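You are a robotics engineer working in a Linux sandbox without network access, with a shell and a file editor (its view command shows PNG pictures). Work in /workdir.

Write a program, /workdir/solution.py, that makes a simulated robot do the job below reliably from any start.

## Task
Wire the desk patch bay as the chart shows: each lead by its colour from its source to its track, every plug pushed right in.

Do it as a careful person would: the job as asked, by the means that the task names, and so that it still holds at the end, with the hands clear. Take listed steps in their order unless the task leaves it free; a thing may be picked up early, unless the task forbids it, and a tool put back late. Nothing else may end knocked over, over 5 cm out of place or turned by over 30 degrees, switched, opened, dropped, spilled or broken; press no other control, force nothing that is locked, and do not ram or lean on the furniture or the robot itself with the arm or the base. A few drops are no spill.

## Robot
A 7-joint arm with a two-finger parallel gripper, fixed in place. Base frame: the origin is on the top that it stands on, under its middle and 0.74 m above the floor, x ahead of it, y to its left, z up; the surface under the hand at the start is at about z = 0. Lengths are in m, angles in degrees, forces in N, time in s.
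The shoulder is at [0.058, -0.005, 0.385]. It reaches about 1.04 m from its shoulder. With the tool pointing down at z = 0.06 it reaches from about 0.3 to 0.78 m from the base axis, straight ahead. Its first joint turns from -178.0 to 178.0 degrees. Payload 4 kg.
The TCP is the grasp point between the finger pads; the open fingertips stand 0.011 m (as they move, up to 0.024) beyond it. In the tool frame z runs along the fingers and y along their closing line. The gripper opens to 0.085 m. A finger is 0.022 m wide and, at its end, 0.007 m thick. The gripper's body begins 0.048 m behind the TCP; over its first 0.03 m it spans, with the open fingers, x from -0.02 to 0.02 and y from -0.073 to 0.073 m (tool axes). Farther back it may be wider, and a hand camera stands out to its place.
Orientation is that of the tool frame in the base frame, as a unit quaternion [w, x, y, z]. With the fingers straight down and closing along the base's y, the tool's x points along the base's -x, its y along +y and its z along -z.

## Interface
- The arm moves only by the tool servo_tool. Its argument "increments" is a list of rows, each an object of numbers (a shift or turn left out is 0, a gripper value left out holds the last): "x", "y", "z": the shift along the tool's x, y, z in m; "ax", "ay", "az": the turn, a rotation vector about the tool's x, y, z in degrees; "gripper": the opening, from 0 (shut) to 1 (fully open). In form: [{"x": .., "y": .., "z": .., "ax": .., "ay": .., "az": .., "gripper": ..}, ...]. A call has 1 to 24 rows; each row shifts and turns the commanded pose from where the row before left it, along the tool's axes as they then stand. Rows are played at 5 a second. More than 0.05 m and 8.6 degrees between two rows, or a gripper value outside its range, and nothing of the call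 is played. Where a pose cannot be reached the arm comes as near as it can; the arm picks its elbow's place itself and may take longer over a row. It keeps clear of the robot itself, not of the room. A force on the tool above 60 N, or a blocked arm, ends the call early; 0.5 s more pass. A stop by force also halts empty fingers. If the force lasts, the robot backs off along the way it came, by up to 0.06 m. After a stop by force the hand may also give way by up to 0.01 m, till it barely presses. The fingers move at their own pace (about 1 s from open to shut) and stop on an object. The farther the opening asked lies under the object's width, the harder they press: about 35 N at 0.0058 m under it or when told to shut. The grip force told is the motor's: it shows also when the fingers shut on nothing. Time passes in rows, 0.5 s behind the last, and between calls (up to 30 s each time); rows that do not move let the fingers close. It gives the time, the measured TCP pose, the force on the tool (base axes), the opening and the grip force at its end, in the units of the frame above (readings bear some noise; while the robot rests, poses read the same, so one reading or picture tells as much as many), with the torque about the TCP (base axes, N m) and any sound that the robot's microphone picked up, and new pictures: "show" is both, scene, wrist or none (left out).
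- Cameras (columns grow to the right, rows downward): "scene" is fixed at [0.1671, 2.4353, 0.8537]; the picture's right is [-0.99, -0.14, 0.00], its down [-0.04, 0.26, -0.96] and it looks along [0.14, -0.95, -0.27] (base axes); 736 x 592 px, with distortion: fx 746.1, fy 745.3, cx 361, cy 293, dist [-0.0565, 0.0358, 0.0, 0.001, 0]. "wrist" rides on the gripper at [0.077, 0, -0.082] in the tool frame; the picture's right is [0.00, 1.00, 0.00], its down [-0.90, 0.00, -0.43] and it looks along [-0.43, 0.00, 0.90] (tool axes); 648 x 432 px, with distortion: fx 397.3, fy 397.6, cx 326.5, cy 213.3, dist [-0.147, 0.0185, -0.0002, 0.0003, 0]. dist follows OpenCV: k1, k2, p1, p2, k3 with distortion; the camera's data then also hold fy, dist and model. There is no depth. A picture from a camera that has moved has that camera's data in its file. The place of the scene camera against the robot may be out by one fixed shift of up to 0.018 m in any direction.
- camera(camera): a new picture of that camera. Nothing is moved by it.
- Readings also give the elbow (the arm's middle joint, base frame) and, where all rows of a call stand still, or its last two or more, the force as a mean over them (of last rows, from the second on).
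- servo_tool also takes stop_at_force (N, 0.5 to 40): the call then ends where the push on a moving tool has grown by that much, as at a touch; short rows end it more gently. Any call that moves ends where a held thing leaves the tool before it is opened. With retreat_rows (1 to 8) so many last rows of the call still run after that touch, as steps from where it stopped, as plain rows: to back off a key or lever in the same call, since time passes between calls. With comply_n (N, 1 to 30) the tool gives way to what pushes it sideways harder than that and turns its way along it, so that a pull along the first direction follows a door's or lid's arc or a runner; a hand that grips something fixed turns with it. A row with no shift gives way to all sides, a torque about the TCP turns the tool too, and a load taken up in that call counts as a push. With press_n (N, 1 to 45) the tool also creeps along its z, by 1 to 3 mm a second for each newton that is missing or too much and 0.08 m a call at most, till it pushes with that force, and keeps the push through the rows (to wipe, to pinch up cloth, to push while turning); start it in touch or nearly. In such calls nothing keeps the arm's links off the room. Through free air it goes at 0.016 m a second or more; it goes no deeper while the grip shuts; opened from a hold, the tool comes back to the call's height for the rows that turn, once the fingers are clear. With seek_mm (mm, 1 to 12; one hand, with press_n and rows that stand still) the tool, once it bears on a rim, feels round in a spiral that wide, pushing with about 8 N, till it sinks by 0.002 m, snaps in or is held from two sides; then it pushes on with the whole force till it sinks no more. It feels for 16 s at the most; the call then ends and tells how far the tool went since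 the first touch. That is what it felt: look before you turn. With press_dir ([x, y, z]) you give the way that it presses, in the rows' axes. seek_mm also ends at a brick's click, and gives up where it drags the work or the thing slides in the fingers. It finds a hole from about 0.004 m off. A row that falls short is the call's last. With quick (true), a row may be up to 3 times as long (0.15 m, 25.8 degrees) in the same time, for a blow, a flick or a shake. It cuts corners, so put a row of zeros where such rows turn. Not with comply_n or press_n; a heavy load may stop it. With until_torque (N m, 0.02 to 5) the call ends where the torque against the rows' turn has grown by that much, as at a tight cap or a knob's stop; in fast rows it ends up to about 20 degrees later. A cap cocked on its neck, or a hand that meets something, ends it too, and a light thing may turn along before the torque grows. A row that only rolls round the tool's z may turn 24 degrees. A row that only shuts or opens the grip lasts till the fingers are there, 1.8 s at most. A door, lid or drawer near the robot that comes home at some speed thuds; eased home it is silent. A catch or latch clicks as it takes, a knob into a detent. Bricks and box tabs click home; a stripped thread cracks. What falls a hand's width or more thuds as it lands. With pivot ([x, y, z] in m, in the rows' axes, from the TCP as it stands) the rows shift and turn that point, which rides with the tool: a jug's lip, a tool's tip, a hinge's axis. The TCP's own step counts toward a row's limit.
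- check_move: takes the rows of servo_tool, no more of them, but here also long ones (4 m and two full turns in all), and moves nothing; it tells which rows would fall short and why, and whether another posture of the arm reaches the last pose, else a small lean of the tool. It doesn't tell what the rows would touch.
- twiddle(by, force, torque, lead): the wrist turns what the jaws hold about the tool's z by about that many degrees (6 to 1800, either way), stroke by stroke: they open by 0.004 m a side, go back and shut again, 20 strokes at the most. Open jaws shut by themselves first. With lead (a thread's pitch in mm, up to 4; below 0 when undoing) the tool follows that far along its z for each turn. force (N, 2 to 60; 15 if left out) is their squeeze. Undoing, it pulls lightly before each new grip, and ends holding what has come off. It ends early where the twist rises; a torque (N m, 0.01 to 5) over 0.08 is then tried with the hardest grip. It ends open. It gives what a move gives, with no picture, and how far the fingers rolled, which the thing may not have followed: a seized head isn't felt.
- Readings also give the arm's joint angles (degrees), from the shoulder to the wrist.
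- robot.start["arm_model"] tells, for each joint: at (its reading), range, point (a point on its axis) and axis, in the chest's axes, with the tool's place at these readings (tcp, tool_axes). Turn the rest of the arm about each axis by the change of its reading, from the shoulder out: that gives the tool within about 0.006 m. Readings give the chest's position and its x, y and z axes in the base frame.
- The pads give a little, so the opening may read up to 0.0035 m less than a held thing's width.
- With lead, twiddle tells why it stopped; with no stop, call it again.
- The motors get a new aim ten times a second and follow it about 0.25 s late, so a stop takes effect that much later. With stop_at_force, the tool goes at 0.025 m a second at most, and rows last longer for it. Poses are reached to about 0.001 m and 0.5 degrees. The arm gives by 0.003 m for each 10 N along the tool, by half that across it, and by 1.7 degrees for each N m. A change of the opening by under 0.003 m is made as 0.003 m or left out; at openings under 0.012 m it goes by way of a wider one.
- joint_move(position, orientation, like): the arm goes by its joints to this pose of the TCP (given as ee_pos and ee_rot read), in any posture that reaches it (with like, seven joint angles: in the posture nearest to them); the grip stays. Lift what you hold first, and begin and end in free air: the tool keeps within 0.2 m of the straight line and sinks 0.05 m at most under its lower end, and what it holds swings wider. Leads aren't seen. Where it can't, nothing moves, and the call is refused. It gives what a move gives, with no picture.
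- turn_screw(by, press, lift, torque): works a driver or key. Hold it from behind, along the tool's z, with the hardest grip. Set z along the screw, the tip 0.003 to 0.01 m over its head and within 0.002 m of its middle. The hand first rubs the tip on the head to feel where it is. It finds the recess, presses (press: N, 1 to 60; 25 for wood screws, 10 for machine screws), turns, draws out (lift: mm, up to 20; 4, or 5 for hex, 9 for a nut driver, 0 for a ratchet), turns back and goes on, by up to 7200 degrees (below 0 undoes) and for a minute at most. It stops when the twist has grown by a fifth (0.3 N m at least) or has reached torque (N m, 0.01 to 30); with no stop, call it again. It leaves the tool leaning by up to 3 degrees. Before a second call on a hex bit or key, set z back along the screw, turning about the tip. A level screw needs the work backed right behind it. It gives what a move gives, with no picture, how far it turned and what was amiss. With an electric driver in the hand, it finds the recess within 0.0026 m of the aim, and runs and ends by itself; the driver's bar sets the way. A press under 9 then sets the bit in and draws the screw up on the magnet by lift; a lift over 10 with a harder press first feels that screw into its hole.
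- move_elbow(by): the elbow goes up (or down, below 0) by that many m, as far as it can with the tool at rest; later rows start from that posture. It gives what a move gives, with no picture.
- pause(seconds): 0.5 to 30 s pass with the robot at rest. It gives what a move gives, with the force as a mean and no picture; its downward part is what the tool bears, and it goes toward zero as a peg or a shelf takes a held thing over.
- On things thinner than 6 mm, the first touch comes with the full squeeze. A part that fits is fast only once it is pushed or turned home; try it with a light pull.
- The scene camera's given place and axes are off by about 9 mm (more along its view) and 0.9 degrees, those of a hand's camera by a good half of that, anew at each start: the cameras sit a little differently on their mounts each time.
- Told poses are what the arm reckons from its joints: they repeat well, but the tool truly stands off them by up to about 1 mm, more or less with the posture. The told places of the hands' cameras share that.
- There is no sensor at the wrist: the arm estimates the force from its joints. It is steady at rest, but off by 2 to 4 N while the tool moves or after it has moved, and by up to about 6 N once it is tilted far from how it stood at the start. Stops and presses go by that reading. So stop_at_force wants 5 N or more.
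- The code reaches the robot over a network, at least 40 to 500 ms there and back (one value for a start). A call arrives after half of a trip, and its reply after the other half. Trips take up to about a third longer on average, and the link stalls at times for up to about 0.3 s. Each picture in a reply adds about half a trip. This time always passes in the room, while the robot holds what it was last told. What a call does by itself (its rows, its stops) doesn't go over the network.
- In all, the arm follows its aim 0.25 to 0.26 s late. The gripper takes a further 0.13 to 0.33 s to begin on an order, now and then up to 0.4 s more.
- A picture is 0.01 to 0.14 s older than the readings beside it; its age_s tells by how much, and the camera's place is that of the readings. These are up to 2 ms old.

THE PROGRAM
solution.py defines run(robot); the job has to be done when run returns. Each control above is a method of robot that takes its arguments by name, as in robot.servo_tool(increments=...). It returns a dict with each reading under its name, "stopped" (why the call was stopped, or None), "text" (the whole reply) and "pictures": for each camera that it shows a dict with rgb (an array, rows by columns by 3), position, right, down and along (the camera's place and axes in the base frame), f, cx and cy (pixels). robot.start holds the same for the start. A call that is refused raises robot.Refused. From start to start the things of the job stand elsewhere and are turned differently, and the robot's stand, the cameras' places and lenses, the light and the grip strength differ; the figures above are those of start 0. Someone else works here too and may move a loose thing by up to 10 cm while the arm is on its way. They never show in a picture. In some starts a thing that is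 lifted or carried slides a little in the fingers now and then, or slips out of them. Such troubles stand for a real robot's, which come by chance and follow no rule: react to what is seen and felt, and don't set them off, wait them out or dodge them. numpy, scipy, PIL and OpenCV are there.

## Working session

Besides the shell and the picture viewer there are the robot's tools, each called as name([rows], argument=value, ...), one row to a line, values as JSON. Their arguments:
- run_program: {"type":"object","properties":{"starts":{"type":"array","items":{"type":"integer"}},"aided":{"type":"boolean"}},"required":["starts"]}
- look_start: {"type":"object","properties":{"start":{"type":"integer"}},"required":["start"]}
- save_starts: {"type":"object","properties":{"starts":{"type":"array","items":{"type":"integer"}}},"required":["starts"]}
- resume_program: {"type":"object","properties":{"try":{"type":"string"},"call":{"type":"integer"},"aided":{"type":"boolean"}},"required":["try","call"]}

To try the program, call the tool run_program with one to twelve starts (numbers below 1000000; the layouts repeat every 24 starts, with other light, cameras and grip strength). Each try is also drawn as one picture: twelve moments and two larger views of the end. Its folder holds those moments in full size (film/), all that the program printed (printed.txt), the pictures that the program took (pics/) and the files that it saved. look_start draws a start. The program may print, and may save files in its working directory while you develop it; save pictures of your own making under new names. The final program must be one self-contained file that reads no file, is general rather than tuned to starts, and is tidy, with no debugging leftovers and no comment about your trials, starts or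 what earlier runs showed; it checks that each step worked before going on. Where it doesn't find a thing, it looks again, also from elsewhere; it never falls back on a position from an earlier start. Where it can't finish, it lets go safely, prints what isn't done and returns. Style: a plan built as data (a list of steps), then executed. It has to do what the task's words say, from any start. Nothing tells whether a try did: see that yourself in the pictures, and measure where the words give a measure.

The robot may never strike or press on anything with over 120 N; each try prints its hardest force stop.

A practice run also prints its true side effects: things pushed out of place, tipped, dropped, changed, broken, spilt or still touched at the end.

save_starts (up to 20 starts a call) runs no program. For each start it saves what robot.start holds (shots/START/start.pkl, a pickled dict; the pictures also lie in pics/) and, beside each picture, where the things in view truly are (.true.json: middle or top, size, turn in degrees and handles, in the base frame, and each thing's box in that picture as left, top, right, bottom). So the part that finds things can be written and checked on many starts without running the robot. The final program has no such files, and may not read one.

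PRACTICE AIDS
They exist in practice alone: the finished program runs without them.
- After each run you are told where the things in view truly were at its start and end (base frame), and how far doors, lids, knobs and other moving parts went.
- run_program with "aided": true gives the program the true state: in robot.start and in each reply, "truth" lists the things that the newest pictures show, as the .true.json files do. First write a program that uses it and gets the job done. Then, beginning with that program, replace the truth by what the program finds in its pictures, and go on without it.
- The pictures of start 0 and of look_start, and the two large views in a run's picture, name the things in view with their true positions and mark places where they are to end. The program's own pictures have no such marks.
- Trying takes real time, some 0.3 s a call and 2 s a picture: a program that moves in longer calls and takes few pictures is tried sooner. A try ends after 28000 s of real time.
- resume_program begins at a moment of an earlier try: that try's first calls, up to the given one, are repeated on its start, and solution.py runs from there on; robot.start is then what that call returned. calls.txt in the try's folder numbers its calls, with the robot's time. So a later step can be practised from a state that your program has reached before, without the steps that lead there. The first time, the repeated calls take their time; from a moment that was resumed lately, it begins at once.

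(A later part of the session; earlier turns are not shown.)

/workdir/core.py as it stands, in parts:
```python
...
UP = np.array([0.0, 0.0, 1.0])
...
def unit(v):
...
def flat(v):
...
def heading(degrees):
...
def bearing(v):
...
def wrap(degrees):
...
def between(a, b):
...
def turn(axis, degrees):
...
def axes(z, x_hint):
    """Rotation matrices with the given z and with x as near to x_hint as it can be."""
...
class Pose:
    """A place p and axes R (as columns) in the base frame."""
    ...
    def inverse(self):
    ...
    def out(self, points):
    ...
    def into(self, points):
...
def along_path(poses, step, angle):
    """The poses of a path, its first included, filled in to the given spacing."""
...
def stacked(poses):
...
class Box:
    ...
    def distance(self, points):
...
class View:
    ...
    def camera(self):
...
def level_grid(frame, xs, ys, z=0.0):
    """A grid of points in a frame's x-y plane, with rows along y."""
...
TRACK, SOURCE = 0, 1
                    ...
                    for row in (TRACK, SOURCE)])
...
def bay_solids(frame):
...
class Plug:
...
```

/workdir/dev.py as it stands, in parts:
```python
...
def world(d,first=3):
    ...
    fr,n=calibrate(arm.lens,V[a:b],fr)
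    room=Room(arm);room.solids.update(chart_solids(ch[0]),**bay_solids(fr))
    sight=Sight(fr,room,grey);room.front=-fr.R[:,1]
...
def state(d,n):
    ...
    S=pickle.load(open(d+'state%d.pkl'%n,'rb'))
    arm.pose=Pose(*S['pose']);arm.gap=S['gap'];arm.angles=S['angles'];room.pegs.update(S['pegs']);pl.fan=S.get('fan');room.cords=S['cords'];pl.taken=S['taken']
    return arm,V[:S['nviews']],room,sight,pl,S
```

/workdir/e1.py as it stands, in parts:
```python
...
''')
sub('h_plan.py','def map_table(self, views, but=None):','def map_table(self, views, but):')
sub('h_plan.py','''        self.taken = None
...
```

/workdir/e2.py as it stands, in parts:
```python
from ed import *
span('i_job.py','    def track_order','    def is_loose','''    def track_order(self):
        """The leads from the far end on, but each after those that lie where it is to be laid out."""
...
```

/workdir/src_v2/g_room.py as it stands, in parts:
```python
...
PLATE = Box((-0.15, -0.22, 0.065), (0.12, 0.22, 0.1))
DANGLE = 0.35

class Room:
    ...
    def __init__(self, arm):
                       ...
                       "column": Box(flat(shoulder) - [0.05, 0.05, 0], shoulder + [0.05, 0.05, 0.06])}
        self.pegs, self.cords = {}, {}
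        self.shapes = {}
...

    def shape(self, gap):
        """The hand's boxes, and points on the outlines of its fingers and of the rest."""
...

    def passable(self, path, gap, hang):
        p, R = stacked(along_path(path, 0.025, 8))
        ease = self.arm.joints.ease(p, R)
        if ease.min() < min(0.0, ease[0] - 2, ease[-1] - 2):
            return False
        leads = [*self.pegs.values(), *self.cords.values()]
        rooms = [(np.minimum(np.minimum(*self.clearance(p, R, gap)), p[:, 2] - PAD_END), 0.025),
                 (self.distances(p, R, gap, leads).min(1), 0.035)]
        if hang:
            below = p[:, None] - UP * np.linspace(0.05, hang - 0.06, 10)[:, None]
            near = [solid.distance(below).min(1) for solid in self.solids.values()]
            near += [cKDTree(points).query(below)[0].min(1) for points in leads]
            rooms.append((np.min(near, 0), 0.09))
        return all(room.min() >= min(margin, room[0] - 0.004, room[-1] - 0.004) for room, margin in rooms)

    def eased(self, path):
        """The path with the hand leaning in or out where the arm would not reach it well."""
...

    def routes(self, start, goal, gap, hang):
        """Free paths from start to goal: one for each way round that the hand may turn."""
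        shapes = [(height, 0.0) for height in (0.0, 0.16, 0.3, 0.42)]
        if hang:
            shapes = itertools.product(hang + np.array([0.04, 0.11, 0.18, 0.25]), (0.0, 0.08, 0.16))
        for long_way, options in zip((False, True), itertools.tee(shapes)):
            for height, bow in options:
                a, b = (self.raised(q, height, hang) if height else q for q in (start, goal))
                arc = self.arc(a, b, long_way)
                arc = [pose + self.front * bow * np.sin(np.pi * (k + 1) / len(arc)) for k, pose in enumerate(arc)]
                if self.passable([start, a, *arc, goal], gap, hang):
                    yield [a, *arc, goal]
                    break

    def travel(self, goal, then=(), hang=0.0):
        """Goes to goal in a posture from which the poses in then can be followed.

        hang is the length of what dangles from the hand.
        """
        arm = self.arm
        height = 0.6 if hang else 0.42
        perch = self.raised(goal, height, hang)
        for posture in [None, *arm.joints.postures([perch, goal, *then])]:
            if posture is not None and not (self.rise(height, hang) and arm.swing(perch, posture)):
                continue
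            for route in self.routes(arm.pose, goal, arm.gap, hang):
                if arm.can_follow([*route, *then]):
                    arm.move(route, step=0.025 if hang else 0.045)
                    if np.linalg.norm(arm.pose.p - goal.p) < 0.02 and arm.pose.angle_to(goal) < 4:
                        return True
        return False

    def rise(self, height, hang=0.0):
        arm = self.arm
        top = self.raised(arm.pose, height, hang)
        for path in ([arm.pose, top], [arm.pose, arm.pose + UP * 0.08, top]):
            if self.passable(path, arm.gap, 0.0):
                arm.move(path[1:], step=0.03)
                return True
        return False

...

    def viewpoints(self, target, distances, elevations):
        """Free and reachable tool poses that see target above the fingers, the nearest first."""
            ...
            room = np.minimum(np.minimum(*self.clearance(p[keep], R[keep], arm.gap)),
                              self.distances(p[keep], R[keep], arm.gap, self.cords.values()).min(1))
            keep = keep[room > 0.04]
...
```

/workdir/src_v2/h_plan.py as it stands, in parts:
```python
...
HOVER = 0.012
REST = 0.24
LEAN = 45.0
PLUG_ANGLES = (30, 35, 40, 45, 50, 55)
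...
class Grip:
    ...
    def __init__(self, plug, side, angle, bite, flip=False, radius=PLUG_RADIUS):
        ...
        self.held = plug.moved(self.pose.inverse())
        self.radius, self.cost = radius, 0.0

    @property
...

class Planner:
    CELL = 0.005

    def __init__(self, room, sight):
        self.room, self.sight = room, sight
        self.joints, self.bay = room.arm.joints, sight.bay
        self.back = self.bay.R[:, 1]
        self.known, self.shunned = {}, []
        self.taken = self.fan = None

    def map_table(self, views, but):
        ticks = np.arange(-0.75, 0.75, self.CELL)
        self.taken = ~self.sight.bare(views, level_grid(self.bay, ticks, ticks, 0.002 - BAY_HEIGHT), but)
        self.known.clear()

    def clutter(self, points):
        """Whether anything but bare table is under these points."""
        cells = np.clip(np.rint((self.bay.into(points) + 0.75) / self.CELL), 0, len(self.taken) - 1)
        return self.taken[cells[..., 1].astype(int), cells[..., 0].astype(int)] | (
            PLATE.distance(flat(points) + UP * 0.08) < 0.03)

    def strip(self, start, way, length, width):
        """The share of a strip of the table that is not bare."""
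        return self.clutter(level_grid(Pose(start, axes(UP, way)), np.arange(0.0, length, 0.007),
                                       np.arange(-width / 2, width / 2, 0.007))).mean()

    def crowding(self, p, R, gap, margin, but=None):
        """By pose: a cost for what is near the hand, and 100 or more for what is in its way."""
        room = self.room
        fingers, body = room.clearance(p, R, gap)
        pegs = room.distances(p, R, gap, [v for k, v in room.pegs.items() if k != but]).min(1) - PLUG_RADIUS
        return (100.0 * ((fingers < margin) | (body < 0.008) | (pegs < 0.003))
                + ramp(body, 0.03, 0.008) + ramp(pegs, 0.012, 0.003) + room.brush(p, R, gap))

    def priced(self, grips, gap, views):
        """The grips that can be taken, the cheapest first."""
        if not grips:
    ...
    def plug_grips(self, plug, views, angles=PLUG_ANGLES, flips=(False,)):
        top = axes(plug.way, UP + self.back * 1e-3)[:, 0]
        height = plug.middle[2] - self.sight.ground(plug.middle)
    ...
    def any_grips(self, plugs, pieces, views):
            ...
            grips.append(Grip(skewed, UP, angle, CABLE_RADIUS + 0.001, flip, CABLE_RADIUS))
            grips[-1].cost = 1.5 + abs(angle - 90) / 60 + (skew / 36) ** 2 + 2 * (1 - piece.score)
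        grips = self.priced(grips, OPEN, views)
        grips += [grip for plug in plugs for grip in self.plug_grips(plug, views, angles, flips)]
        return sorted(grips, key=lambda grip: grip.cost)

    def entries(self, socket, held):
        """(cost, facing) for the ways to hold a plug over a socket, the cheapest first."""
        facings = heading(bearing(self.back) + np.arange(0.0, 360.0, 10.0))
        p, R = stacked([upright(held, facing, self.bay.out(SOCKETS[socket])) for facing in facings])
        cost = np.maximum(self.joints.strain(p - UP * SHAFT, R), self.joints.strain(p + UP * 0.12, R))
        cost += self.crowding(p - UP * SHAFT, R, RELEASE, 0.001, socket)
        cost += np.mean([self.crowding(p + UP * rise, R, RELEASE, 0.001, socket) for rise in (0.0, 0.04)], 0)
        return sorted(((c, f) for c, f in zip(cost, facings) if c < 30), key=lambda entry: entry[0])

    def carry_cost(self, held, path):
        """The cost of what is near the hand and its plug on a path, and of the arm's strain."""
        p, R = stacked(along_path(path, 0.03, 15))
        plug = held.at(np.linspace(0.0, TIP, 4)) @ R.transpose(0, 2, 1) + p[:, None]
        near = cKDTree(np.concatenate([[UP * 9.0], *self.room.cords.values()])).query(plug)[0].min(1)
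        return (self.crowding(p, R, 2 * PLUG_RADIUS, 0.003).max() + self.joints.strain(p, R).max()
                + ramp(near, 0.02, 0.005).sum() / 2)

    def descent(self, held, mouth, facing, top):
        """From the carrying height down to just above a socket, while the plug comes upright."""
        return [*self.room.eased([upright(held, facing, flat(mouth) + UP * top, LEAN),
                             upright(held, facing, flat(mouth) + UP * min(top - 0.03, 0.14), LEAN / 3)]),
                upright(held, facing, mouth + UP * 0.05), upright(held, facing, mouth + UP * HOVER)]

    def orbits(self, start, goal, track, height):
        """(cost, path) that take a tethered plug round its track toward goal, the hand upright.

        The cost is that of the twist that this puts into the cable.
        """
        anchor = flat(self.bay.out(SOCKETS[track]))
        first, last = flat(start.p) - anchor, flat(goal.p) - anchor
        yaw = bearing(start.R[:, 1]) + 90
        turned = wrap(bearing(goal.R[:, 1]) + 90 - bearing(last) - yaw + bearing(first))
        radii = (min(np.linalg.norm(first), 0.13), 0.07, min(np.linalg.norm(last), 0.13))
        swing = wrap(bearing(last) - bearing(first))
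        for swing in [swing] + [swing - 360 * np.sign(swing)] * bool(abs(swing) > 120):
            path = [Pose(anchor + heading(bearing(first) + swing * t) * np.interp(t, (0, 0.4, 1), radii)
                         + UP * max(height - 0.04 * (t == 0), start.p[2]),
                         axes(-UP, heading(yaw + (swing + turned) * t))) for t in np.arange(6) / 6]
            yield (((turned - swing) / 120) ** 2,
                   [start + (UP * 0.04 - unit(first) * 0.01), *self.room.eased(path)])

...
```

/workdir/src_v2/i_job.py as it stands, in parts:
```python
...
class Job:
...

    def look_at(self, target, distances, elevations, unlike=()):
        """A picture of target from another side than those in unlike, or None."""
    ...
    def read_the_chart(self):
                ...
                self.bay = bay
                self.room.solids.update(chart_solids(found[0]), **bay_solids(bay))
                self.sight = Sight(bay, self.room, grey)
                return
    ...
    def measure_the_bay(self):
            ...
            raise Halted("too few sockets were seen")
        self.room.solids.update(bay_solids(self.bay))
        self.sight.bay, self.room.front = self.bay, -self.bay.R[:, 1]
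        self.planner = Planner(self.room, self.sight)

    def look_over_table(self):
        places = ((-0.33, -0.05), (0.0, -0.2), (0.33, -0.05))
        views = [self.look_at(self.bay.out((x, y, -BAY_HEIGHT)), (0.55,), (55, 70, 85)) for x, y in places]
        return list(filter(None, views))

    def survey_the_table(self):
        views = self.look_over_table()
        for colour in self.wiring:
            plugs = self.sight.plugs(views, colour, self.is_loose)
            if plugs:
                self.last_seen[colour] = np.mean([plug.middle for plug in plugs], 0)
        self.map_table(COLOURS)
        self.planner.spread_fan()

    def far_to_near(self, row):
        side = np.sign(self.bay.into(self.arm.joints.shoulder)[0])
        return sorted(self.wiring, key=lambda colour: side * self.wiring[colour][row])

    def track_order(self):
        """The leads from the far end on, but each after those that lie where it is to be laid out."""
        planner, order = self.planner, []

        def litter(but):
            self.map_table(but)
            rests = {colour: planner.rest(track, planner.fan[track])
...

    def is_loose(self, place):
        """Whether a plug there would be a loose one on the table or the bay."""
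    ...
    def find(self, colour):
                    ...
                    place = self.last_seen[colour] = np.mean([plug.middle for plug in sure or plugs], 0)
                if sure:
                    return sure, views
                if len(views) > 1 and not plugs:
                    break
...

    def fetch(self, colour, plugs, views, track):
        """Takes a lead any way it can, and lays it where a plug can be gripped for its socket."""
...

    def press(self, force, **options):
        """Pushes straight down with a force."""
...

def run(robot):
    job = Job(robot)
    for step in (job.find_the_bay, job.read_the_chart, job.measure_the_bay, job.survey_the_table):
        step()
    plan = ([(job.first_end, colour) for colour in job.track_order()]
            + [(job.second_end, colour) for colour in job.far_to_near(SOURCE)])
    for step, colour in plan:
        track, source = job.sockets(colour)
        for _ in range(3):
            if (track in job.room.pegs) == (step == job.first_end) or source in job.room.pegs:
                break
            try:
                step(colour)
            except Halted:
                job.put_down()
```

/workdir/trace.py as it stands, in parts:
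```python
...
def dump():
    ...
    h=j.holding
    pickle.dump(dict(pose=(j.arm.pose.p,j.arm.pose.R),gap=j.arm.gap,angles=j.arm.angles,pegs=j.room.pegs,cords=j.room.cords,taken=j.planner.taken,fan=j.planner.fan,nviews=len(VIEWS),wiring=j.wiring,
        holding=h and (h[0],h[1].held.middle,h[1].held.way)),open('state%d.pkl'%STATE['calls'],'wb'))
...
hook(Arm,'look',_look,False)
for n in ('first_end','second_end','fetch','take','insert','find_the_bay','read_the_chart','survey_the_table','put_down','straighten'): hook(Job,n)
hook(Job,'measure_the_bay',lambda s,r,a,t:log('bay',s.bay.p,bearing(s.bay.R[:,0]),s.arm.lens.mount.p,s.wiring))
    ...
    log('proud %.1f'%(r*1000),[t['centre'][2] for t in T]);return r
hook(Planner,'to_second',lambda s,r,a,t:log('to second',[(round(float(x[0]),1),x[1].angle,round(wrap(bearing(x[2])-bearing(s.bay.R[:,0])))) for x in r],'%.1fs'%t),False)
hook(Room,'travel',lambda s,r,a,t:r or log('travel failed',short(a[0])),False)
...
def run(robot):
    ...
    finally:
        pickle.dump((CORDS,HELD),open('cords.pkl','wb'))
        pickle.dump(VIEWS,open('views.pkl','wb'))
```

View /workdir/v/a.png

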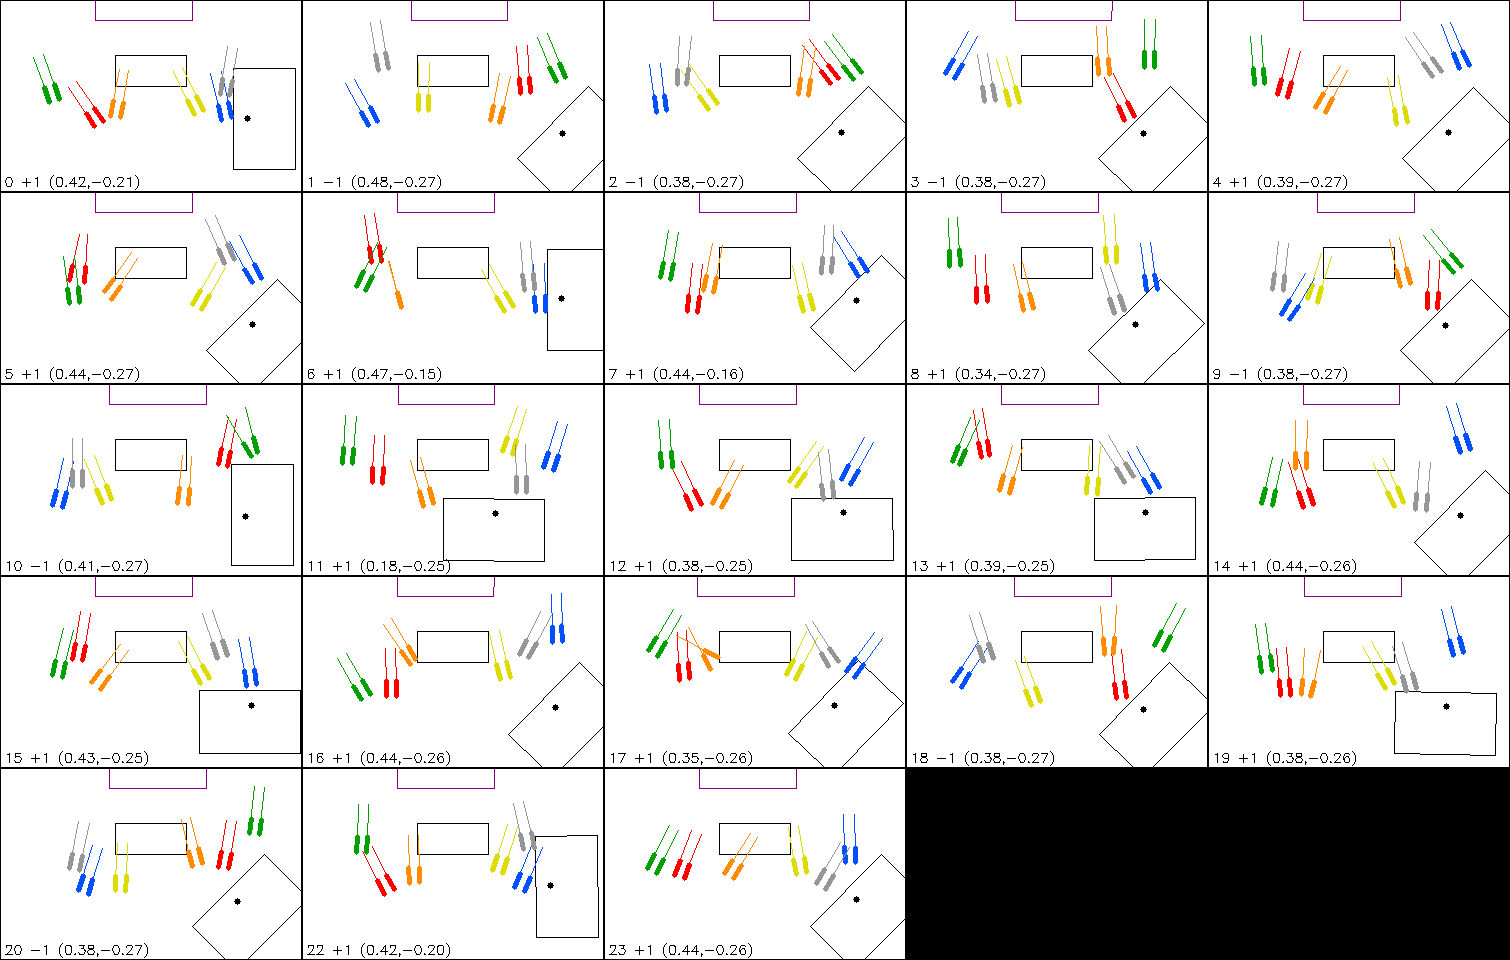

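```bash
cd /workdir && cp -r src src_v3 && cat > p3.py <<'EOF'
from ed import *
f='g_room.py'
sub(f,'DANGLE = 0.35','DANGLE = 0.33')
span(f,'        self.pegs, self.cords = {}, {}','    def shape','''        self.pegs, self.cords, self.tethers = {}, {}, {}
        self.shapes = {}
        self.front = np.zeros(3)
        self.perch = flat(shoulder) + unit(flat(arm.pose.p - shoulder)) * 0.42

    def add_bay(self, bay):
        self.solids.update(bay_solids(bay))
        foot, self.front = flat(self.arm.joints.shoulder), -bay.R[:, 1]
        self.perch = foot + unit(flat(bay.out((-0.1 * np.sign(bay.into(foot)[0]), -0.25, 0.0))) - foot) * 0.42

    def leads(self):
        return [*self.pegs.values(), *self.cords.values(), *self.tethers.values()]

''')
span(f,'    def passable','    def eased','''    def passable(self, path, gap, hang):
        """Whether the hand, and what hangs so far below it, keep their distance on a path."""
        p, R = stacked(along_path(path, 0.025, 8))
        ease = self.arm.joints.ease(p, R)
        if ease.min() < min(0.0, ease[0] - 2, ease[-1] - 2):
            return False
        rooms = [(np.minimum(np.minimum(*self.clearance(p, R, gap)), p[:, 2] - PAD_END), 0.025),
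                 (self.distances(p, R, gap, self.leads()).min(1), 0.035)]
        if hang:
            below = p[:, None] - UP * np.linspace(0.05, hang - 0.03, 10)[:, None]
            near = cKDTree(np.concatenate([[UP * 9.0], *self.leads()])).query(below)[0]
            rooms += [(near.min(1), 0.09), (self.solids["bay"].distance(below).min(1), 0.06),
                      (self.solids["column"].distance(below).min(1), 0.09)]
        return all(room.min() >= min(margin, room[0] - 0.004, room[-1] - 0.004) for room, margin in rooms)

''')
span(f,'    def routes','    def viewpoints','''    def routes(self, start, goal, gap, hang):
        """Yields free paths from start to goal, the lowest and most direct first."""
        shapes = [(height, 0.0, 0.0) for height in (0.0, 0.16, 0.3, 0.42)]
        if hang:
            shapes = [(hang + extra, bow, hang) for extra in (0.04, 0.11, 0.18) for bow in (0.0, 0.08, 0.16)]
            shapes += [(hang + extra, 0.08, 0.0) for extra in (0.18, 0.11, 0.04)]
        for (height, bow, below), long_way in itertools.product(shapes, (False, True)):
            a, b = (self.raised(q, height, hang) if height else q for q in (start, goal))
            arc = self.arc(a, b, long_way)
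            arc = [pose + self.front * bow * np.sin(np.pi * (k + 1) / len(arc)) for k, pose in enumerate(arc)]
            if self.passable([start, a, *arc, goal], gap, below):
                yield long_way, [a, *arc, goal]

    def best_routes(self, start, goal, gap, hang):
        """Yields a few of the routes, those that turn the hand the long way round last."""
        later, count = [], 0
        for long_way, route in self.routes(start, goal, gap, hang):
            count += not long_way
            if long_way:
                later.append(route)
            elif count <= 3:
                yield route
            if count >= 3 and len(later) >= 3:
                break
        yield from later[:3]

    def drive(self, goal, then, hang):
        """Goes to goal without a change of posture, if the poses in then can follow."""
        arm = self.arm
        for _ in range(2):
            route = next((route for route in self.best_routes(arm.pose, goal, arm.gap, hang)
                          if arm.can_follow([*route, *then])), None)
            if route is None:
                break
            if arm.follow(route, step=0.025 if hang else 0.045):
                return True
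        return False

    def perched(self, pose):
        """The pose in free air where the arm may swing to another posture, turned like this one."""
        turned = bearing(self.perch - self.arm.joints.shoulder) - bearing(pose.p - self.arm.joints.shoulder)
        return Pose(self.perch + UP * 0.45, axes(-UP, heading(bearing(pose.R[:, 1]) + 90 + turned)))

    def travel(self, goal, then=(), hang=0.0):
        """Goes to goal in a posture from which the poses in then can be followed.

        hang is the length of what dangles from the hand.
        """
        arm, perch = self.arm, self.perched(goal)
        if self.drive(goal, then, hang):
            return True
        for route in self.best_routes(perch, goal, arm.gap, hang):
            for posture in arm.joints.postures([perch, *route, *then]):
                if not self.drive(self.perched(arm.pose), (), hang):
                    self.retreat(hang)
                return arm.swing(perch, posture) and self.drive(goal, then, hang)
        return False

    def retreat(self, hang):
        """Takes the hand up and toward the perch, as far as the arm follows."""
        arm = self.arm
        arm.follow([arm.pose + UP * 0.08, self.raised(arm.pose, 0.45, hang)], step=0.03)
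        arm.follow([arm.pose + flat(self.perch - arm.pose.p) * 0.8], step=0.03)

    def onward(self, grip, path):
        """The poses from a grip to the end of a path, with a dangling lead and in one posture."""
        for route in self.best_routes(grip.lifted, path[0], 2 * grip.radius, DANGLE):
            poses = [grip.lifted, *route, *path[1:]]
            if self.arm.joints.manage([grip.before, grip.pose, *poses]):
                return poses
        return None

''')
sub(f,'self.distances(p[keep], R[keep], arm.gap, self.cords.values()).min(1))','self.distances(p[keep], R[keep], arm.gap, self.leads()).min(1))')

f='h_plan.py'
sub(f,'REST = 0.24\n','REST = 0.245\n')
span(f,'class Planner','    def map_table','''class Planner:
    """Chooses grips and paths.

    Its directions are in degrees round the bay: 0 is the end where the robot stands, 90 the back.
    """

    CELL = 0.005
    REST_WAYS = (225, 235, 245, 255, 265, 275, 285)

    def __init__(self, room, sight):
        self.room, self.sight = room, sight
        self.joints, self.bay = room.arm.joints, sight.bay
        self.side = np.sign(self.bay.into(self.joints.shoulder)[0])
        self.known, self.shunned = {}, []
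        self.taken = None

    def way(self, degrees):
        return (heading(degrees) * [self.side, 1, 1]) @ self.bay.R.T

    def spot(self, x, y):
        """The place on the table that is x toward the robot's end and y toward the back."""
        return flat(self.bay.p) + np.multiply.outer(x, self.way(0.0)) + np.multiply.outer(y, self.way(90.0))

    def mouth(self, socket):
        return self.bay.out(SOCKETS[socket])

    def nearness(self, socket):
        return self.side * socket[1], socket[0] == TRACK

    def leading(self, plugs, pieces):
        """The plugs whose cable curls so that the other plug will come to lie straight and far out."""
        others = [plug.middle for plug in plugs + pieces]
        return [plug for plug in plugs
                if self.side * np.cross(plug.way, np.mean(others, 0) - plug.middle)[2] > 0.004]

''')
sub(f,'top = axes(plug.way, UP + self.back * 1e-3)[:, 0]','top = axes(plug.way, UP + 1e-3)[:, 0]')
span(f,'    def entries(',None,'''    def entries(self, socket, held):
        """By direction that the fingers face: the cost of holding a plug over a socket."""
        facings = np.arange(5, 360, 10)
        p, R = stacked([upright(held, facing, self.mouth(socket)) for facing in self.way(facings)])
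        cost = np.maximum(self.joints.strain(p - UP * SHAFT, R), self.joints.strain(p + UP * 0.06, R))
        cost += self.crowding(p - UP * SHAFT, R, RELEASE, 0.001, socket)
        cost += np.mean([self.crowding(p + UP * rise, R, RELEASE, 0.001, socket) for rise in (0.0, 0.04)], 0)
        return dict(zip(facings.tolist(), cost))

    def recalled(self, work, *details):
        """The result of some work, kept until the room changes."""
        if (work, details) not in self.known:
            self.known[work, details] = work(*details)
        return self.known[work, details]

    def usual_entries(self, socket, angle):
        return self.entries(socket, held_at(angle))

    def carry_cost(self, held, path):
        """The cost of what is near the hand and its plug on a path, and of the arm's strain."""
        p, R = stacked(along_path(path, 0.03, 15))
        plug = held.at(np.linspace(0.0, TIP, 4)) @ R.transpose(0, 2, 1) + p[:, None]
        near = cKDTree(np.concatenate([[UP * 9.0], *self.room.cords.values()])).query(plug)[0].min(1)
        return (self.crowding(p, R, 2 * PLUG_RADIUS, 0.003).max() + self.joints.strain(p, R).max()
                + ramp(near, 0.02, 0.005).sum() / 2)

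    # ---- a lead's first plug

    def rest(self, socket, degrees):
        """A lead's second plug as it waits on the table, in this direction from the first."""
        return Plug(flat(self.mouth(socket)) + self.way(degrees) * REST + UP * PLUG_RADIUS, self.way(degrees - 8.0))

    def patch(self, socket, degrees):
        """Points on the table that should be bare for a plug to wait there."""
        rest = self.rest(socket, degrees)
        return level_grid(Pose(flat(rest.middle), axes(UP, rest.way)), np.arange(-0.05, 0.07, 0.004),
                          np.arange(-0.044, 0.045, 0.004), CABLE_RADIUS)

    def rest_cost(self, socket, degrees):
        """The cost of gripping a plug at its rest, where it may lie a little askew."""
        plugs = [self.rest(socket, degrees + off) for off in (-7, 7)]
        again = [min([grip.cost for grip in self.plug_grips(plug, (), (35, 42, 50))] + [12]) for plug in plugs]
        return np.mean(again) + ((degrees - 255) / 25) ** 2

    def laying(self, held, socket, degrees):
        """Paths that lay the dangling plug down at its rest, and end over the held one's socket."""
        mouth, hang, facing = self.mouth(socket), self.way(degrees + 150.0), self.way(degrees)
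        over = flat(mouth) + self.way(degrees + 25.0) * 0.24 - hang * 0.11
        down = self.room.eased([upright(held, hang, over + UP * z, LEAN) for z in (0.32, 0.25, 0.12)])
        end = [upright(held, facing, mouth + UP * rise) for rise in (0.045, HOVER)]
        for stops in ([(0.5, 75, 34)], [(0.2, 85, 40), (0.5, 10, 34)]):
            inward = [upright(held, self.way(degrees + yaw), over + (flat(mouth) - over) * part + UP * 0.105, lean)
                      for part, yaw, lean in stops]
            yield down + self.room.eased(inward) + end

    def to_first(self, socket, angle, held=None):
        """(cost, direction, path) for a lead's first plug, the cheapest first."""
        entries = self.entries(socket, held) if held else self.recalled(self.usual_entries, socket, angle)
        held, plans = held or held_at(angle), []
        costs = {degrees: entries[degrees] + self.recalled(self.rest_cost, socket, degrees)
                 + 30 * self.clutter(self.patch(socket, degrees)).mean() for degrees in self.REST_WAYS}
        for degrees in sorted(costs, key=costs.get)[:4]:
            for k, path in enumerate(self.laying(held, socket, degrees)):
                plans.append((costs[degrees] + self.carry_cost(held, path[:-1]) + 0.5 * k, degrees, path))
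        plans.sort(key=lambda plan: plan[0])
        return list(itertools.islice((plan for plan in plans if plan[0] < 50 and self.joints.manage(plan[2])), 3))

    # ---- a lead's second plug

    def descent(self, held, mouth, facing, top):
        """From the carrying height down beside a socket, and in from the side as the plug comes upright."""
        beside = flat(mouth) - facing * 0.045
        return [*self.room.eased([upright(held, facing, beside + UP * top, LEAN),
                                  upright(held, facing, beside + UP * min(top - 0.02, 0.12), LEAN / 3)]),
                upright(held, facing, mouth - facing * 0.03 + UP * (HOVER + 0.008)),
                upright(held, facing, mouth + UP * HOVER)]

    def orbits(self, start, goal, anchor, height):
        """(cost, path) that take a tethered plug round its anchor toward goal, the hand upright.

        The cost is that of the twist that this puts into the cable.
        """
        anchor = flat(self.mouth(anchor))
        first, last = flat(start.p) - anchor, flat(goal.p) - anchor
        yaw = bearing(start.R[:, 1]) + 90
        turned = wrap(bearing(goal.R[:, 1]) + 90 - bearing(last) - yaw + bearing(first))
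        widest = np.interp(height, (0.14, 0.26), (0.2, 0.12))
        radii = (min(np.linalg.norm(first), widest), widest - 0.04, min(np.linalg.norm(last), widest))
        swing = wrap(bearing(last) - bearing(first))
        for swing in [swing] + [swing - 360 * np.sign(swing)] * bool(abs(swing) > 120):
            path = [Pose(anchor + heading(bearing(first) + swing * t) * np.interp(t, (0, 0.4, 1), radii)
                         + UP * max(height - 0.04 * (t == 0), start.p[2]),
                         axes(-UP, heading(yaw + (swing + turned) * t))) for t in np.arange(6) / 6]
            yield (((turned - swing) / 120) ** 2,
                   [start + (UP * 0.04 - unit(first) * 0.01), *self.room.eased(path)])

    def crossings(self, start, held, first, second, facing):
        """(cost, path) that take a tethered plug over the cables to its socket, the cheapest first."""
        options = []
        for top in (0.1, 0.135, 0.17, 0.205):
            descent = self.descent(held, self.mouth(second), facing, top)
            for cost, path in self.orbits(start, descent[0], first, top + 0.045):
                options.append((cost + self.carry_cost(held, path + descent[:2]) + 8 * top, path + descent))
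        return sorted((option for option in options if option[0] < 50), key=lambda option: option[0])

    def to_second(self, plug, views, first, second):
        """(cost, grip, facing, path) for a lead's second plug, the cheapest first."""
        home = self.mouth(first) - self.mouth(second)
        inward = self.way(90.0 if second[0] == TRACK else 270.0)
        pairs = []
        for grip in self.plug_grips(plug, views):
            entries = [(cost + wrapping(self.way(degrees), home) + between(self.way(degrees), inward) / 45, degrees)
                       for degrees, cost in self.recalled(self.usual_entries, second, grip.angle).items()]
            grip.cost += wrapping(np.cross(UP, grip.pose.R[:, 1]), flat(plug.middle - self.mouth(first)))
            pairs += [(grip.cost + cost + abs(grip.angle - 40) / 30, grip, self.way(degrees))
                      for cost, degrees in sorted(entries)[:4] if cost < 30]
        plans = []
        for cost, grip, facing in sorted(pairs, key=lambda pair: pair[0])[:16]:
            for extra, path in self.crossings(grip.pose, grip.held, first, second, facing):
                if self.joints.manage([grip.before, grip.pose, *path]):
                    plans.append((cost + extra, grip, facing, path))
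                    break
            if len(plans) == 5:
                break
        return sorted(plans, key=lambda plan: plan[0])

    def returns(self, start, grip, anchor):
        """Paths that lay a tethered plug back at a rest, the cheapest first."""
        options = []
        for degrees, height in itertools.product(self.REST_WAYS[1::2], (0.12, 0.17, 0.23)):
            rest = self.rest(anchor, degrees)
            laid = Grip(rest, UP, grip.angle, 0.0, grip.flip).pose + UP * 0.002
            above = laid + (UP * 0.05 - rest.way * 0.02)
            there = self.recalled(self.rest_cost, anchor, degrees)
            for cost, path in self.orbits(start, laid, anchor, height):
                path += [above, laid]
                options.append((there + cost / 3 + self.carry_cost(grip.held, path) + 4 * height, path))
        return [path for cost, path in sorted(options, key=lambda option: option[0]) if cost < 50]

    # ---- a whole lead

    def lanes(self, grip, plugs, aside):
        """Paths that set a gripped lead down as it lay, where a plug is then easily taken.

        With aside, it has to be off the part of the table where second plugs wait.
        """
        offset = flat(np.mean([plug.middle for plug in plugs], 0) - grip.plug.middle)
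        by_plug = grip.radius == PLUG_RADIUS
        ahead, span = (grip.plug.way, 0.0) if by_plug else (offset, np.linalg.norm(offset))
        ends = self.spot(*np.meshgrid(np.arange(-0.48, 0.49, 0.04), np.arange(-0.32, 0.17, 0.03))).reshape(-1, 3)
        ends = ends[~self.clutter(ends[:, None] + 0.05 * heading(np.arange(0.0, 360.0, 30.0))).any(1)]
        front = Box((-0.21, -0.33, -0.1), (0.16, -0.1, 0.1), Pose(self.spot(0, 0), self.bay.R * [self.side, 1, 1]))
        lanes = []
        for way in self.way(np.arange(0.0, 360.0, 15.0)):
            spin = turn(UP, bearing(way) - bearing(ahead))
            laid = Pose(spin @ (grip.pose.p - grip.plug.middle) + UP * grip.drop_height - way * span,
                        spin @ grip.pose.R)
            down = [laid + (way * max(span, 0.13) + UP * z) for z in (0.35, 0.3 - span / 2)] + [laid]
            later = [Grip(Plug(UP * PLUG_RADIUS, turn(UP, skew) @ way), UP, 40, 0.0057) for skew in (-20, 20)]
            poses = down + [grip.pose for grip in later] + [grip.before for grip in later]
            strain = np.max([self.joints.strain(ends + q.p, np.tile(q.R, (len(ends), 1, 1))) for q in poses], 0)
            for end, cost in zip(ends[strain < 4], strain[strain < 4]):
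                cost += 30 * self.strip(end + way * 0.07, -way, 0.27, 0.13)
                cost += aside * 60 * ramp(front.distance(end - np.outer((-0.05, 0.06, 0.17), way)), 0.04, -0.06).mean()
                lanes.append((cost, [pose + end for pose in poses]))
        lanes = [(cost + self.crowding(*stacked(poses), OPEN, 0.0003).max(), poses[:3])
                 for cost, poses in sorted(lanes, key=lambda lane: lane[0])[:150]]
        return [path for cost, path in sorted(lanes, key=lambda lane: lane[0]) if cost < 50]
''')
EOF
python3 p3.py && ./build.sh && echo ok
```

```text
ok
```

```bash
cd /workdir && cat > p4.py <<'EOF'
from ed import *
f='h_plan.py'
sub(f,'''        self.radius, self.cost = radius, 0.0
''','''        self.radius, self.cost, self.to_plugs = radius, 0.0, None
''')
sub(f,'''+ 2 * (1 - piece.score)
''','''+ 2 * (1 - piece.score)
            grips[-1].to_plugs = flat(np.mean([plug.middle for plug in plugs], 0) - piece.middle)
''')
sub(f,'def lanes(self, grip, plugs, aside):','def lanes(self, grip, aside=False):')
sub(f,'''        offset = flat(np.mean([plug.middle for plug in plugs], 0) - grip.plug.middle)
        by_plug = grip.radius == PLUG_RADIUS
        ahead, span = (grip.plug.way, 0.0) if by_plug else (offset, np.linalg.norm(offset))
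''','''        by_plug = grip.radius == PLUG_RADIUS
        ahead, span = (grip.plug.way, 0.0) if by_plug else (grip.to_plugs, np.linalg.norm(grip.to_plugs))
''')
sub(f,'''    def laying(self''','''    def rest_costs(self, socket, entries):
        return {degrees: entries[degrees] + self.recalled(self.rest_cost, socket, degrees)
                for degrees in self.REST_WAYS}

    def laying(self''')
sub(f,'''        costs = {degrees: entries[degrees] + self.recalled(self.rest_cost, socket, degrees)
                 + 30 * self.clutter(self.patch(socket, degrees)).mean() for degrees in self.REST_WAYS}
''','''        costs = {degrees: cost + 30 * self.clutter(self.patch(socket, degrees)).mean()
                 for degrees, cost in self.rest_costs(socket, entries).items()}
''')
f='i_job.py'
span(f,'    def map_table','    def look_at','''    def map_table(self, colour):
        """Notes where the table is bare, but for this lead and for what hangs over it."""
        views = [view for view in self.views if view.camera.p[2] > 0.2][-16:]
        self.planner.map_table(views, [colour, *self.room.cords])

    def survey_the_cables(self):
        room, views = self.room, self.look_round(self.bay.out((0.0, -0.04, 0.03)), 0.38, (45, 60, 80), 4)
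        room.cords.clear()
        room.tethers.clear()
        for colour in self.wiring:
            if self.plugged(colour):
                (room.tethers if self.plugged(colour) == 1 else room.cords)[colour] = self.sight.cable(views, colour)
        self.planner.known.clear()

''')
sub(f,'''                self.room.solids.update(chart_solids(found[0]), **bay_solids(bay))
''','''                self.room.solids.update(chart_solids(found[0]))
                self.room.add_bay(bay)
''')
sub(f,'''        self.room.solids.update(bay_solids(self.bay))
        self.sight.bay, self.room.front = self.bay, -self.bay.R[:, 1]
''','''        self.room.add_bay(self.bay)
        self.sight.bay = self.bay
''')
span(f,'    def look_over_table','    def is_loose','''    def look_over_table(self):
        places = ((-0.33, -0.1), (0.0, -0.2), (0.33, -0.05))
        views = [self.look_at(self.planner.spot(x, y), (0.55,), (55, 70, 85)) for x, y in places]
        return list(filter(None, views))

    def survey_the_table(self):
        views = self.look_over_table()
        for colour in self.wiring:
            plugs = self.sight.plugs(views, colour, self.is_loose)
            if plugs:
                self.last_seen[colour] = np.mean([plug.middle for plug in plugs], 0)

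    def ends(self, colour):
        """A lead's two sockets, the one that is nearer to the robot first."""
        return sorted(zip((TRACK, SOURCE), self.wiring[colour]), key=self.planner.nearness, reverse=True)

    def order(self):
        """The leads from the far end of the bay on, so that the arm need not reach over any."""
        return sorted(self.wiring, key=lambda colour: self.planner.nearness(self.ends(colour)[0]))

    def plugged(self, colour):
        return sum(socket in self.room.pegs for socket in self.ends(colour))

''')
sub(f,'''                if sure:
                    return sure, views
''','''                if len(sure) >= (1 if len(views) > 2 else 2 - self.plugged(colour)):
                    return sure, views
''')
span(f,'    def fetch','    def press','''    def fetch(self, colour, aside=False):
        """Takes a lead any way it can, and lays it where a plug can be gripped for its socket."""
        self.look_over_table()
        plugs, views = self.find(colour)
        self.map_table(colour)
        grips = self.planner.any_grips(plugs, self.sight.pieces(views, colour, plugs), views)
        for grip in grips[:2] + grips[2:20:5]:
            lanes = self.planner.lanes(grip, aside)
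            if self.pick_up(colour, views, [(grip, lane) for lane in lanes[:4]]):
                return self.lay_down(colour, grip, lanes)
        raise Halted(f"the {colour} lead can't be reached")

    def lay_down(self, colour, grip, lanes):
        for lane in lanes[:8]:
            if self.room.travel(lane[0], lane[1:], DANGLE):
                self.arm.servo([{}] * 8)
                self.arm.move(lane[1:], step=0.015)
                self.last_seen[colour] = flat(lane[-1].p if grip.radius == PLUG_RADIUS else lane[0].p)
                return self.let_go()
        raise Halted(f"there is no way to a free place for the {colour} lead")

    def lay_back(self, colour, paths):
        """Lays the held plug of a lead whose other one is plugged in down at its rest."""
        for path in paths[:6]:
            if self.arm.can_follow(path):
                self.arm.move(path, step=0.02, angle=6)
                self.last_seen[colour] = flat(path[-1].p)
                return self.let_go()
        raise Halted(f"there is no way back to the {colour} plug's rest")

    def put_down(self):
        """Frees the hand after a step that did not work; a held lead is laid down first."""
        arm = self.arm
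        if self.holding and self.arm.servo([{}])["finger_gap"] > CABLE_RADIUS:
            colour, grip = self.holding
            try:
                if self.plugged(colour):
                    return self.lay_back(colour, self.planner.returns(arm.pose, grip, self.ends(colour)[0]))
                self.map_table(colour)
                return self.lay_down(colour, grip, self.planner.lanes(grip))
            except Halted:
                arm.shift(UP * min(0.07 - arm.pose.p[2], 0.0), 0.02, stop_at_force=8)
        self.let_go()

    def make_room(self, colour):
        """Moves other leads off the place where this one's second plug is to wait."""
        socket, planner = self.ends(colour)[0], self.planner
        view = self.look_at(planner.spot(-0.05, -0.2), (0.5,), (65, 85))
        others = [other for other in self.wiring if view and other != colour and not self.plugged(other)]
        costs = planner.rest_costs(socket, planner.usual_entries(socket, 40))
        litter = {degrees: [other for other in others
                            if self.sight.read(view, other, planner.patch(socket, degrees))[..., 0].mean() > 0.006]
                  for degrees in costs}
        for other in litter[min(costs, key=lambda degrees: costs[degrees] + 2 * len(litter[degrees]))]:
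            self.fetch(other, aside=True)

    def first_end(self, colour):
        """Puts one of a lead's plugs into the nearer socket, and lays the other one down in front."""
        socket, planner = self.ends(colour)[0], self.planner
        for attempt in range(4):
            plugs, views = self.find(colour)
            self.map_table(colour)
            fit = planner.leading(plugs, self.sight.pieces(views, colour, plugs)) or plugs * (attempt > 1)
            plans = [(grip.cost + plan[0] + abs(grip.angle - 38) / 30, grip, plan[2])
                     for plug in fit for grip in planner.plug_grips(plug, views)[:6] if grip.cost < 5 + 3 * attempt
                     for plan in planner.to_first(socket, grip.angle)[:1]]
            plans.sort(key=lambda plan: plan[0])
            if not self.pick_up(colour, views, [plan[1:] for plan in plans[:4]]):
                self.fetch(colour)
                continue
            for _, degrees, path in planner.to_first(socket, None, self.measure_held(2.0)):
                if self.room.travel(path[0], [*path[1:], path[-1] + UP * -0.04], DANGLE):
                    self.arm.servo([{}] * 12)
                    self.measure_held(1.0)
                    self.last_seen[colour] = planner.rest(socket, degrees).middle
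                    self.arm.move(path[1:], step=0.015, angle=6)
                    self.insert(socket, planner.way(degrees))
                    return self.survey_the_cables()
            raise Halted(f"there is no way to the {colour} lead's first socket")
        raise Halted(f"the {colour} plugs can't be gripped")

    def second_end(self, colour):
        """Takes a lead's other plug over to its socket."""
        first, second = self.ends(colour)
        for _ in range(2):
            (plug, *_), views = self.find(colour)
            for cost, grip, facing, path in self.planner.to_second(plug, views, first, second):
                if cost < 25 and self.take(colour, grip, views, [*path, path[-1] + UP * -0.04]):
                    self.arm.move(path[:1], step=0.015)
                    change = upright(grip.held, facing, UP).inverse() @ upright(self.measure_held(2.0), facing, UP)
                    self.arm.move([pose @ change for pose in path[1:]], step=0.02, angle=6)
                    self.insert(second, facing)
                    return self.survey_the_cables()
            self.straighten(colour, plug, views, first)
        raise Halted(f"the second {colour} plug can't be gripped")

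    def straighten(self, colour, plug, views, anchor):
        """Takes a lead's second plug any way it can, and lays it at its rest."""
        for grip in self.planner.any_grips([plug], [], views)[:12:2]:
            paths = [path for path in self.planner.returns(grip.pose, grip, anchor)[:4]
                     if self.arm.joints.manage([grip.before, grip.pose, *path])]
            if paths and self.take(colour, grip, views, paths[0]):
                return self.lay_back(colour, paths)
        raise Halted(f"the second {colour} plug can't be reached")

''')
span(f,'def run(robot)',None,'''def run(robot):
    job = Job(robot)
    for step in (job.find_the_bay, job.read_the_chart, job.measure_the_bay, job.survey_the_table):
        step()
    plan = [(step, colour, plugged) for colour in job.order()
            for step, plugged in ((job.make_room, 0), (job.first_end, 0), (job.second_end, 1))]
    for step, colour, plugged in plan:
        for _ in range(3):
            if job.plugged(colour) != plugged:
                break
            try:
                step(colour)
                break
            except Halted:
                job.put_down()
''')
s=open('trace.py').read()
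s=s.replace("taken=j.planner.taken,fan=j.planner.fan,","tethers=j.room.tethers,taken=j.planner.taken,")
s=s.replace("'put_down','straighten')","'put_down','straighten','make_room')")
import re
s=re.sub(r"hook\(Planner,'rests'.*\n","hook(Planner,'to_first',lambda s,r,a,t:log('to first',a[1],[(round(float(x[0]),1),x[1],len(x[2])) for x in r],'%.1fs'%t),False)\n",s)
s=re.sub(r"hook\(Planner,'spread_fan'.*\n","",s)
s=re.sub(r"hook\(Job,'find',.*\n","""def mir(s,v): return v@s.bay.R*[s.planner.side,1,1]
def _found(s,r,a,t):
    o=[]
    for p in r[0]:
        c=mir(s,p.middle-flat(s.bay.p));o.append('(%.3f %.3f %.3f h%d)'%(*c,bearing(mir(s,p.way))%360))
        if s.plugged(a[0]): c=mir(s,p.middle-flat(s.planner.mouth(s.ends(a[0])[0])));o.append('r%d D%d'%(np.linalg.norm(c[:2])*1000,bearing(c)%360))
    log('found',a[0],*o)
hook(Job,'find',_found,False)
TRACKS=[]
_follow=Arm.follow
def follow(s,path,*a,**k):
    q=s.angles.copy();p0=s.pose;r=_follow(s,path,*a,**k);TRACKS.append((q,[(p.p,p.R) for p in [p0,*path]],s.angles.copy(),r))
    if not r: log('fell short',s.angles)
    return r
Arm.follow=follow
""",s)
s=s.replace("round(wrap(bearing(x[2])-bearing(s.bay.R[:,0])))) for x in r]","round(bearing(x[2]@s.bay.R*[s.side,1,1])%360),round(float(x[3][3].p[2]),2)) for x in r]")
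s=s.replace("pickle.dump((CORDS,HELD)","pickle.dump(TRACKS,open('tracks.pkl','wb'))\n        pickle.dump((CORDS,HELD)")
open('trace.py','w').write(s)
s=open('dev.py').read()
s=s.replace("pl.fan=S.get('fan');","room.tethers=S['tethers'];").replace("room.solids.update(chart_solids(ch[0]),**bay_solids(fr))","room.solids.update(chart_solids(ch[0]));room.add_bay(fr)")
open('dev.py','w').write(s)
EOF
python3 p4.py && ./build.sh trace.py && echo ok
cat > t28.py <<'EOF'
# offline planner test on layouts
from dev import *
import sys
L=pickle.load(open('layouts.pkl','rb'))
W=dict(red=(2,0),yellow=(0,1),green=(4,2),blue=(1,3),white=(5,4),orange=(3,5))
def setup(s):
    l=L[s];st=pickle.load(open(f'shots/{s}/start.pkl','rb'))
    class R: start=st
    arm=Arm(R);room=Room(arm);bay=Pose(*l['bay']);room.solids.update(chart_solids(Pose(*l['chart'])));room.add_bay(bay)
    sight=Sight(bay,room,np.ones(3));pl=Planner(room,sight);pl.taken=np.zeros((300,300),bool)
    g=level_grid(bay,np.arange(-.75,.75,.005),np.arange(-.75,.75,.005),-.03);loc=bay.into(g)
    pl.taken=(room.solids['bay'].distance(g)<0)|(loc[...,1]<-.36)|(loc[...,1]>.2)
    return l,arm,room,pl
def arch(a,b):
    t=np.linspace(0,np.pi,40)[:,None];return a+(b-a)*(1-np.cos(t))/2+UP*(.043+.105*np.sin(t)**.6)
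def upieces(ps):
    a,b=ps;w=unit(a.way+b.way);m=(a.middle+b.middle)/2;h=(b.middle-a.middle)/2;r=np.linalg.norm(h);o=[]
    for s in (1,-1):
        for d in (.06,.09,.12): o.append(Plug(flat(m+s*h-w*d)+UP*.0025,w,min((d-.025)/.12,1)))
    for t in np.radians((30,60,90,120,150)): o.append(Plug(flat(m-w*.14+h*np.cos(t)-w*r*np.sin(t))+UP*.0025,-h*np.sin(t)-w*r*np.cos(t),1.))
    return o
if __name__=='__main__':
 for s in map(int,sys.argv[1:]):
    l,arm,room,pl=setup(s);t0=time.time();print('==',s)
    ends=lambda c:sorted(zip((0,1),W[c]),key=pl.nearness,reverse=True)
    for c in sorted(W,key=lambda c:pl.nearness(ends(c)[0])):
        a,b=ends(c);ps=[Plug(*p) for p in l['plugs'][c]];out='%6s'%c
        fit=pl.leading(ps,[]);gs=[g for p in fit for g in pl.plug_grips(p,())]
        P=sorted([(g.cost+p[0]+abs(g.angle-38)/30,g,p) for g in gs[:6] if g.cost<5 for p in pl.to_first(a,g.angle)[:1]],key=lambda x:x[0])
        if P: out+=' direct g%.1f a%d %s'%(P[0][1].cost,P[0][1].angle,'ok' if room.onward(P[0][1],P[0][2][2]) else 'SWING')
        elif len(ps)==2:
            G=pl.any_grips(ps,upieces(ps),())
            if G:
                la=pl.lanes(G[0]);e=pl.bay.into(la[0][2].p)*[pl.side,1,1] if la else np.zeros(3)
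                out+=' fetch%s g%.1f a%d->(%.2f %.2f) %s'%('C'*(G[0].radius<.004),G[0].cost,G[0].angle,e[0],e[1],'ok' if la and room.onward(G[0],la[0]) else 'SWING')
            else: out+=' UNREACHABLE'
        F=pl.to_first(a,P[0][1].angle if P else 35)
        out+=' | 1st '+(' %.1f d%d v%d'%(F[0][0],F[0][1],len(F[0][2])-6) if F else 'NONE')
        room.pegs[a]=pl.mouth(a)+np.outer([0.0, 0.009, 0.018, 0.03, 0.043], UP);pl.known.clear()
        S=pl.to_second(pl.rest(a,F[0][1] if F else 255),(),a,b)
        out+=' | 2nd '+(' %.1f a%d f%d z%.2f'%(S[0][0],S[0][1].angle,bearing(S[0][2]@pl.bay.R*[pl.side,1,1])%360,S[0][3][3].p[2]) if S else 'NONE')
        room.pegs[b]=pl.mouth(b)+np.outer([0.0, 0.009, 0.018, 0.03, 0.043], UP);room.cords[c]=arch(pl.mouth(a),pl.mouth(b));pl.known.clear()
        print(out,'%.0fs'%(time.time()-t0),flush=True)
EOF
export OMP_NUM_THREADS=1 OPENBLAS_NUM_THREADS=1; (timeout 550 python3 t28.py 0 1 > v/o1.txt 2>&1 & timeout 550 python3 t28.py 8 7 > v/o2.txt 2>&1; wait); cat v/o1.txt v/o2.txt
```

```text
ok
== 0
yellow direct g0.9 a55 ok | 1st  2.0 d235 v0 | 2nd  2.2 a55 f85 z0.15 1s
   red fetch g0.0 a120->(0.31 0.13) ok | 1st  1.0 d235 v0 | 2nd  2.2 a40 f265 z0.18 6s
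  blue direct g1.7 a35 ok | 1st  0.2 d255 v0 | 2nd  2.3 a50 f85 z0.18 8s
 green fetchC g3.2 a45->(-0.16 -0.14) ok | 1st  0.9 d235 v0 | 2nd  4.0 a50 f265 z0.25 18s
orange direct g1.5 a55 ok | 1st  2.6 d245 v0 | 2nd  2.2 a55 f85 z0.15 20s
 white fetchC g1.6 a90->(-0.01 -0.21) ok | 1st  6.1 d245 v0 | 2nd  4.0 a35 f275 z0.25 29s
== 1
 white fetchC g3.1 a135->(-0.05 -0.17) ok | 1st  0.5 d255 v0 | 2nd  1.7 a50 f85 z0.15 3s
orange direct g0.9 a40 ok | 1st  0.9 d235 v0 | 2nd  5.9 a30 f255 z0.22 6s
 green direct g1.0 a40 ok | 1st  0.3 d265 v0 | 2nd  2.5 a50 f85 z0.18 10s
  blue fetchC g3.2 a135->(0.38 0.12) ok | 1st  0.9 d235 v0 | 2nd  3.7 a40 f265 z0.25 17s
   red direct g0.8 a40 ok | 1st  0.3 d265 v0 | 2nd  2.3 a50 f85 z0.15 21s
yellow fetch g0.0 a120->(0.31 0.10) ok | 1st  6.1 d245 v0 | 2nd  3.5 a40 f265 z0.25 28s
== 8
yellow direct g1.3 a50 ok | 1st  0.8 d245 v0 | 2nd  1.8 a55 f85 z0.15 2s
   red fetch g0.0 a75->(-0.20 -0.14) ok | 1st  1.0 d235 v0 | 2nd NONE 9s
  blue direct g0.9 a40 SWING | 1st  0.4 d255 v0 | 2nd  2.3 a50 f85 z0.18 14s
 green fetchC g2.8 a135->(-0.20 -0.16) ok | 1st  0.9 d235 v0 | 2nd  3.3 a40 f275 z0.25 20s
orange direct g0.8 a45 ok | 1st  0.7 d265 v0 | 2nd  2.5 a50 f85 z0.15 23s
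 white direct g1.0 a35 SWING | 1st  6.6 d245 v0 | 2nd  3.7 a40 f265 z0.25 29s
== 7
yellow direct g0.8 a45 ok | 1st  0.2 d255 v0 | 2nd  1.6 a50 f85 z0.15 2s
   red fetch g0.0 a75->(-0.12 -0.17) ok | 1st  1.0 d235 v0 | 2nd  2.1 a45 f265 z0.18 6s
  blue direct g0.8 a40 ok | 1st  0.3 d265 v0 | 2nd  2.4 a50 f85 z0.18 11s
 green fetchC g2.1 a60->(-0.16 -0.13) ok | 1st  0.9 d235 v0 | 2nd  3.1 a45 f265 z0.25 17s
orange fetch g0.3 a135->(0.45 0.13) ok | 1st  0.3 d255 v0 | 2nd  2.1 a50 f85 z0.15 23s
 white direct g0.9 a35 ok | 1st  6.1 d245 v0 | 2nd  7.1 a40 f275 z0.22 35s
```

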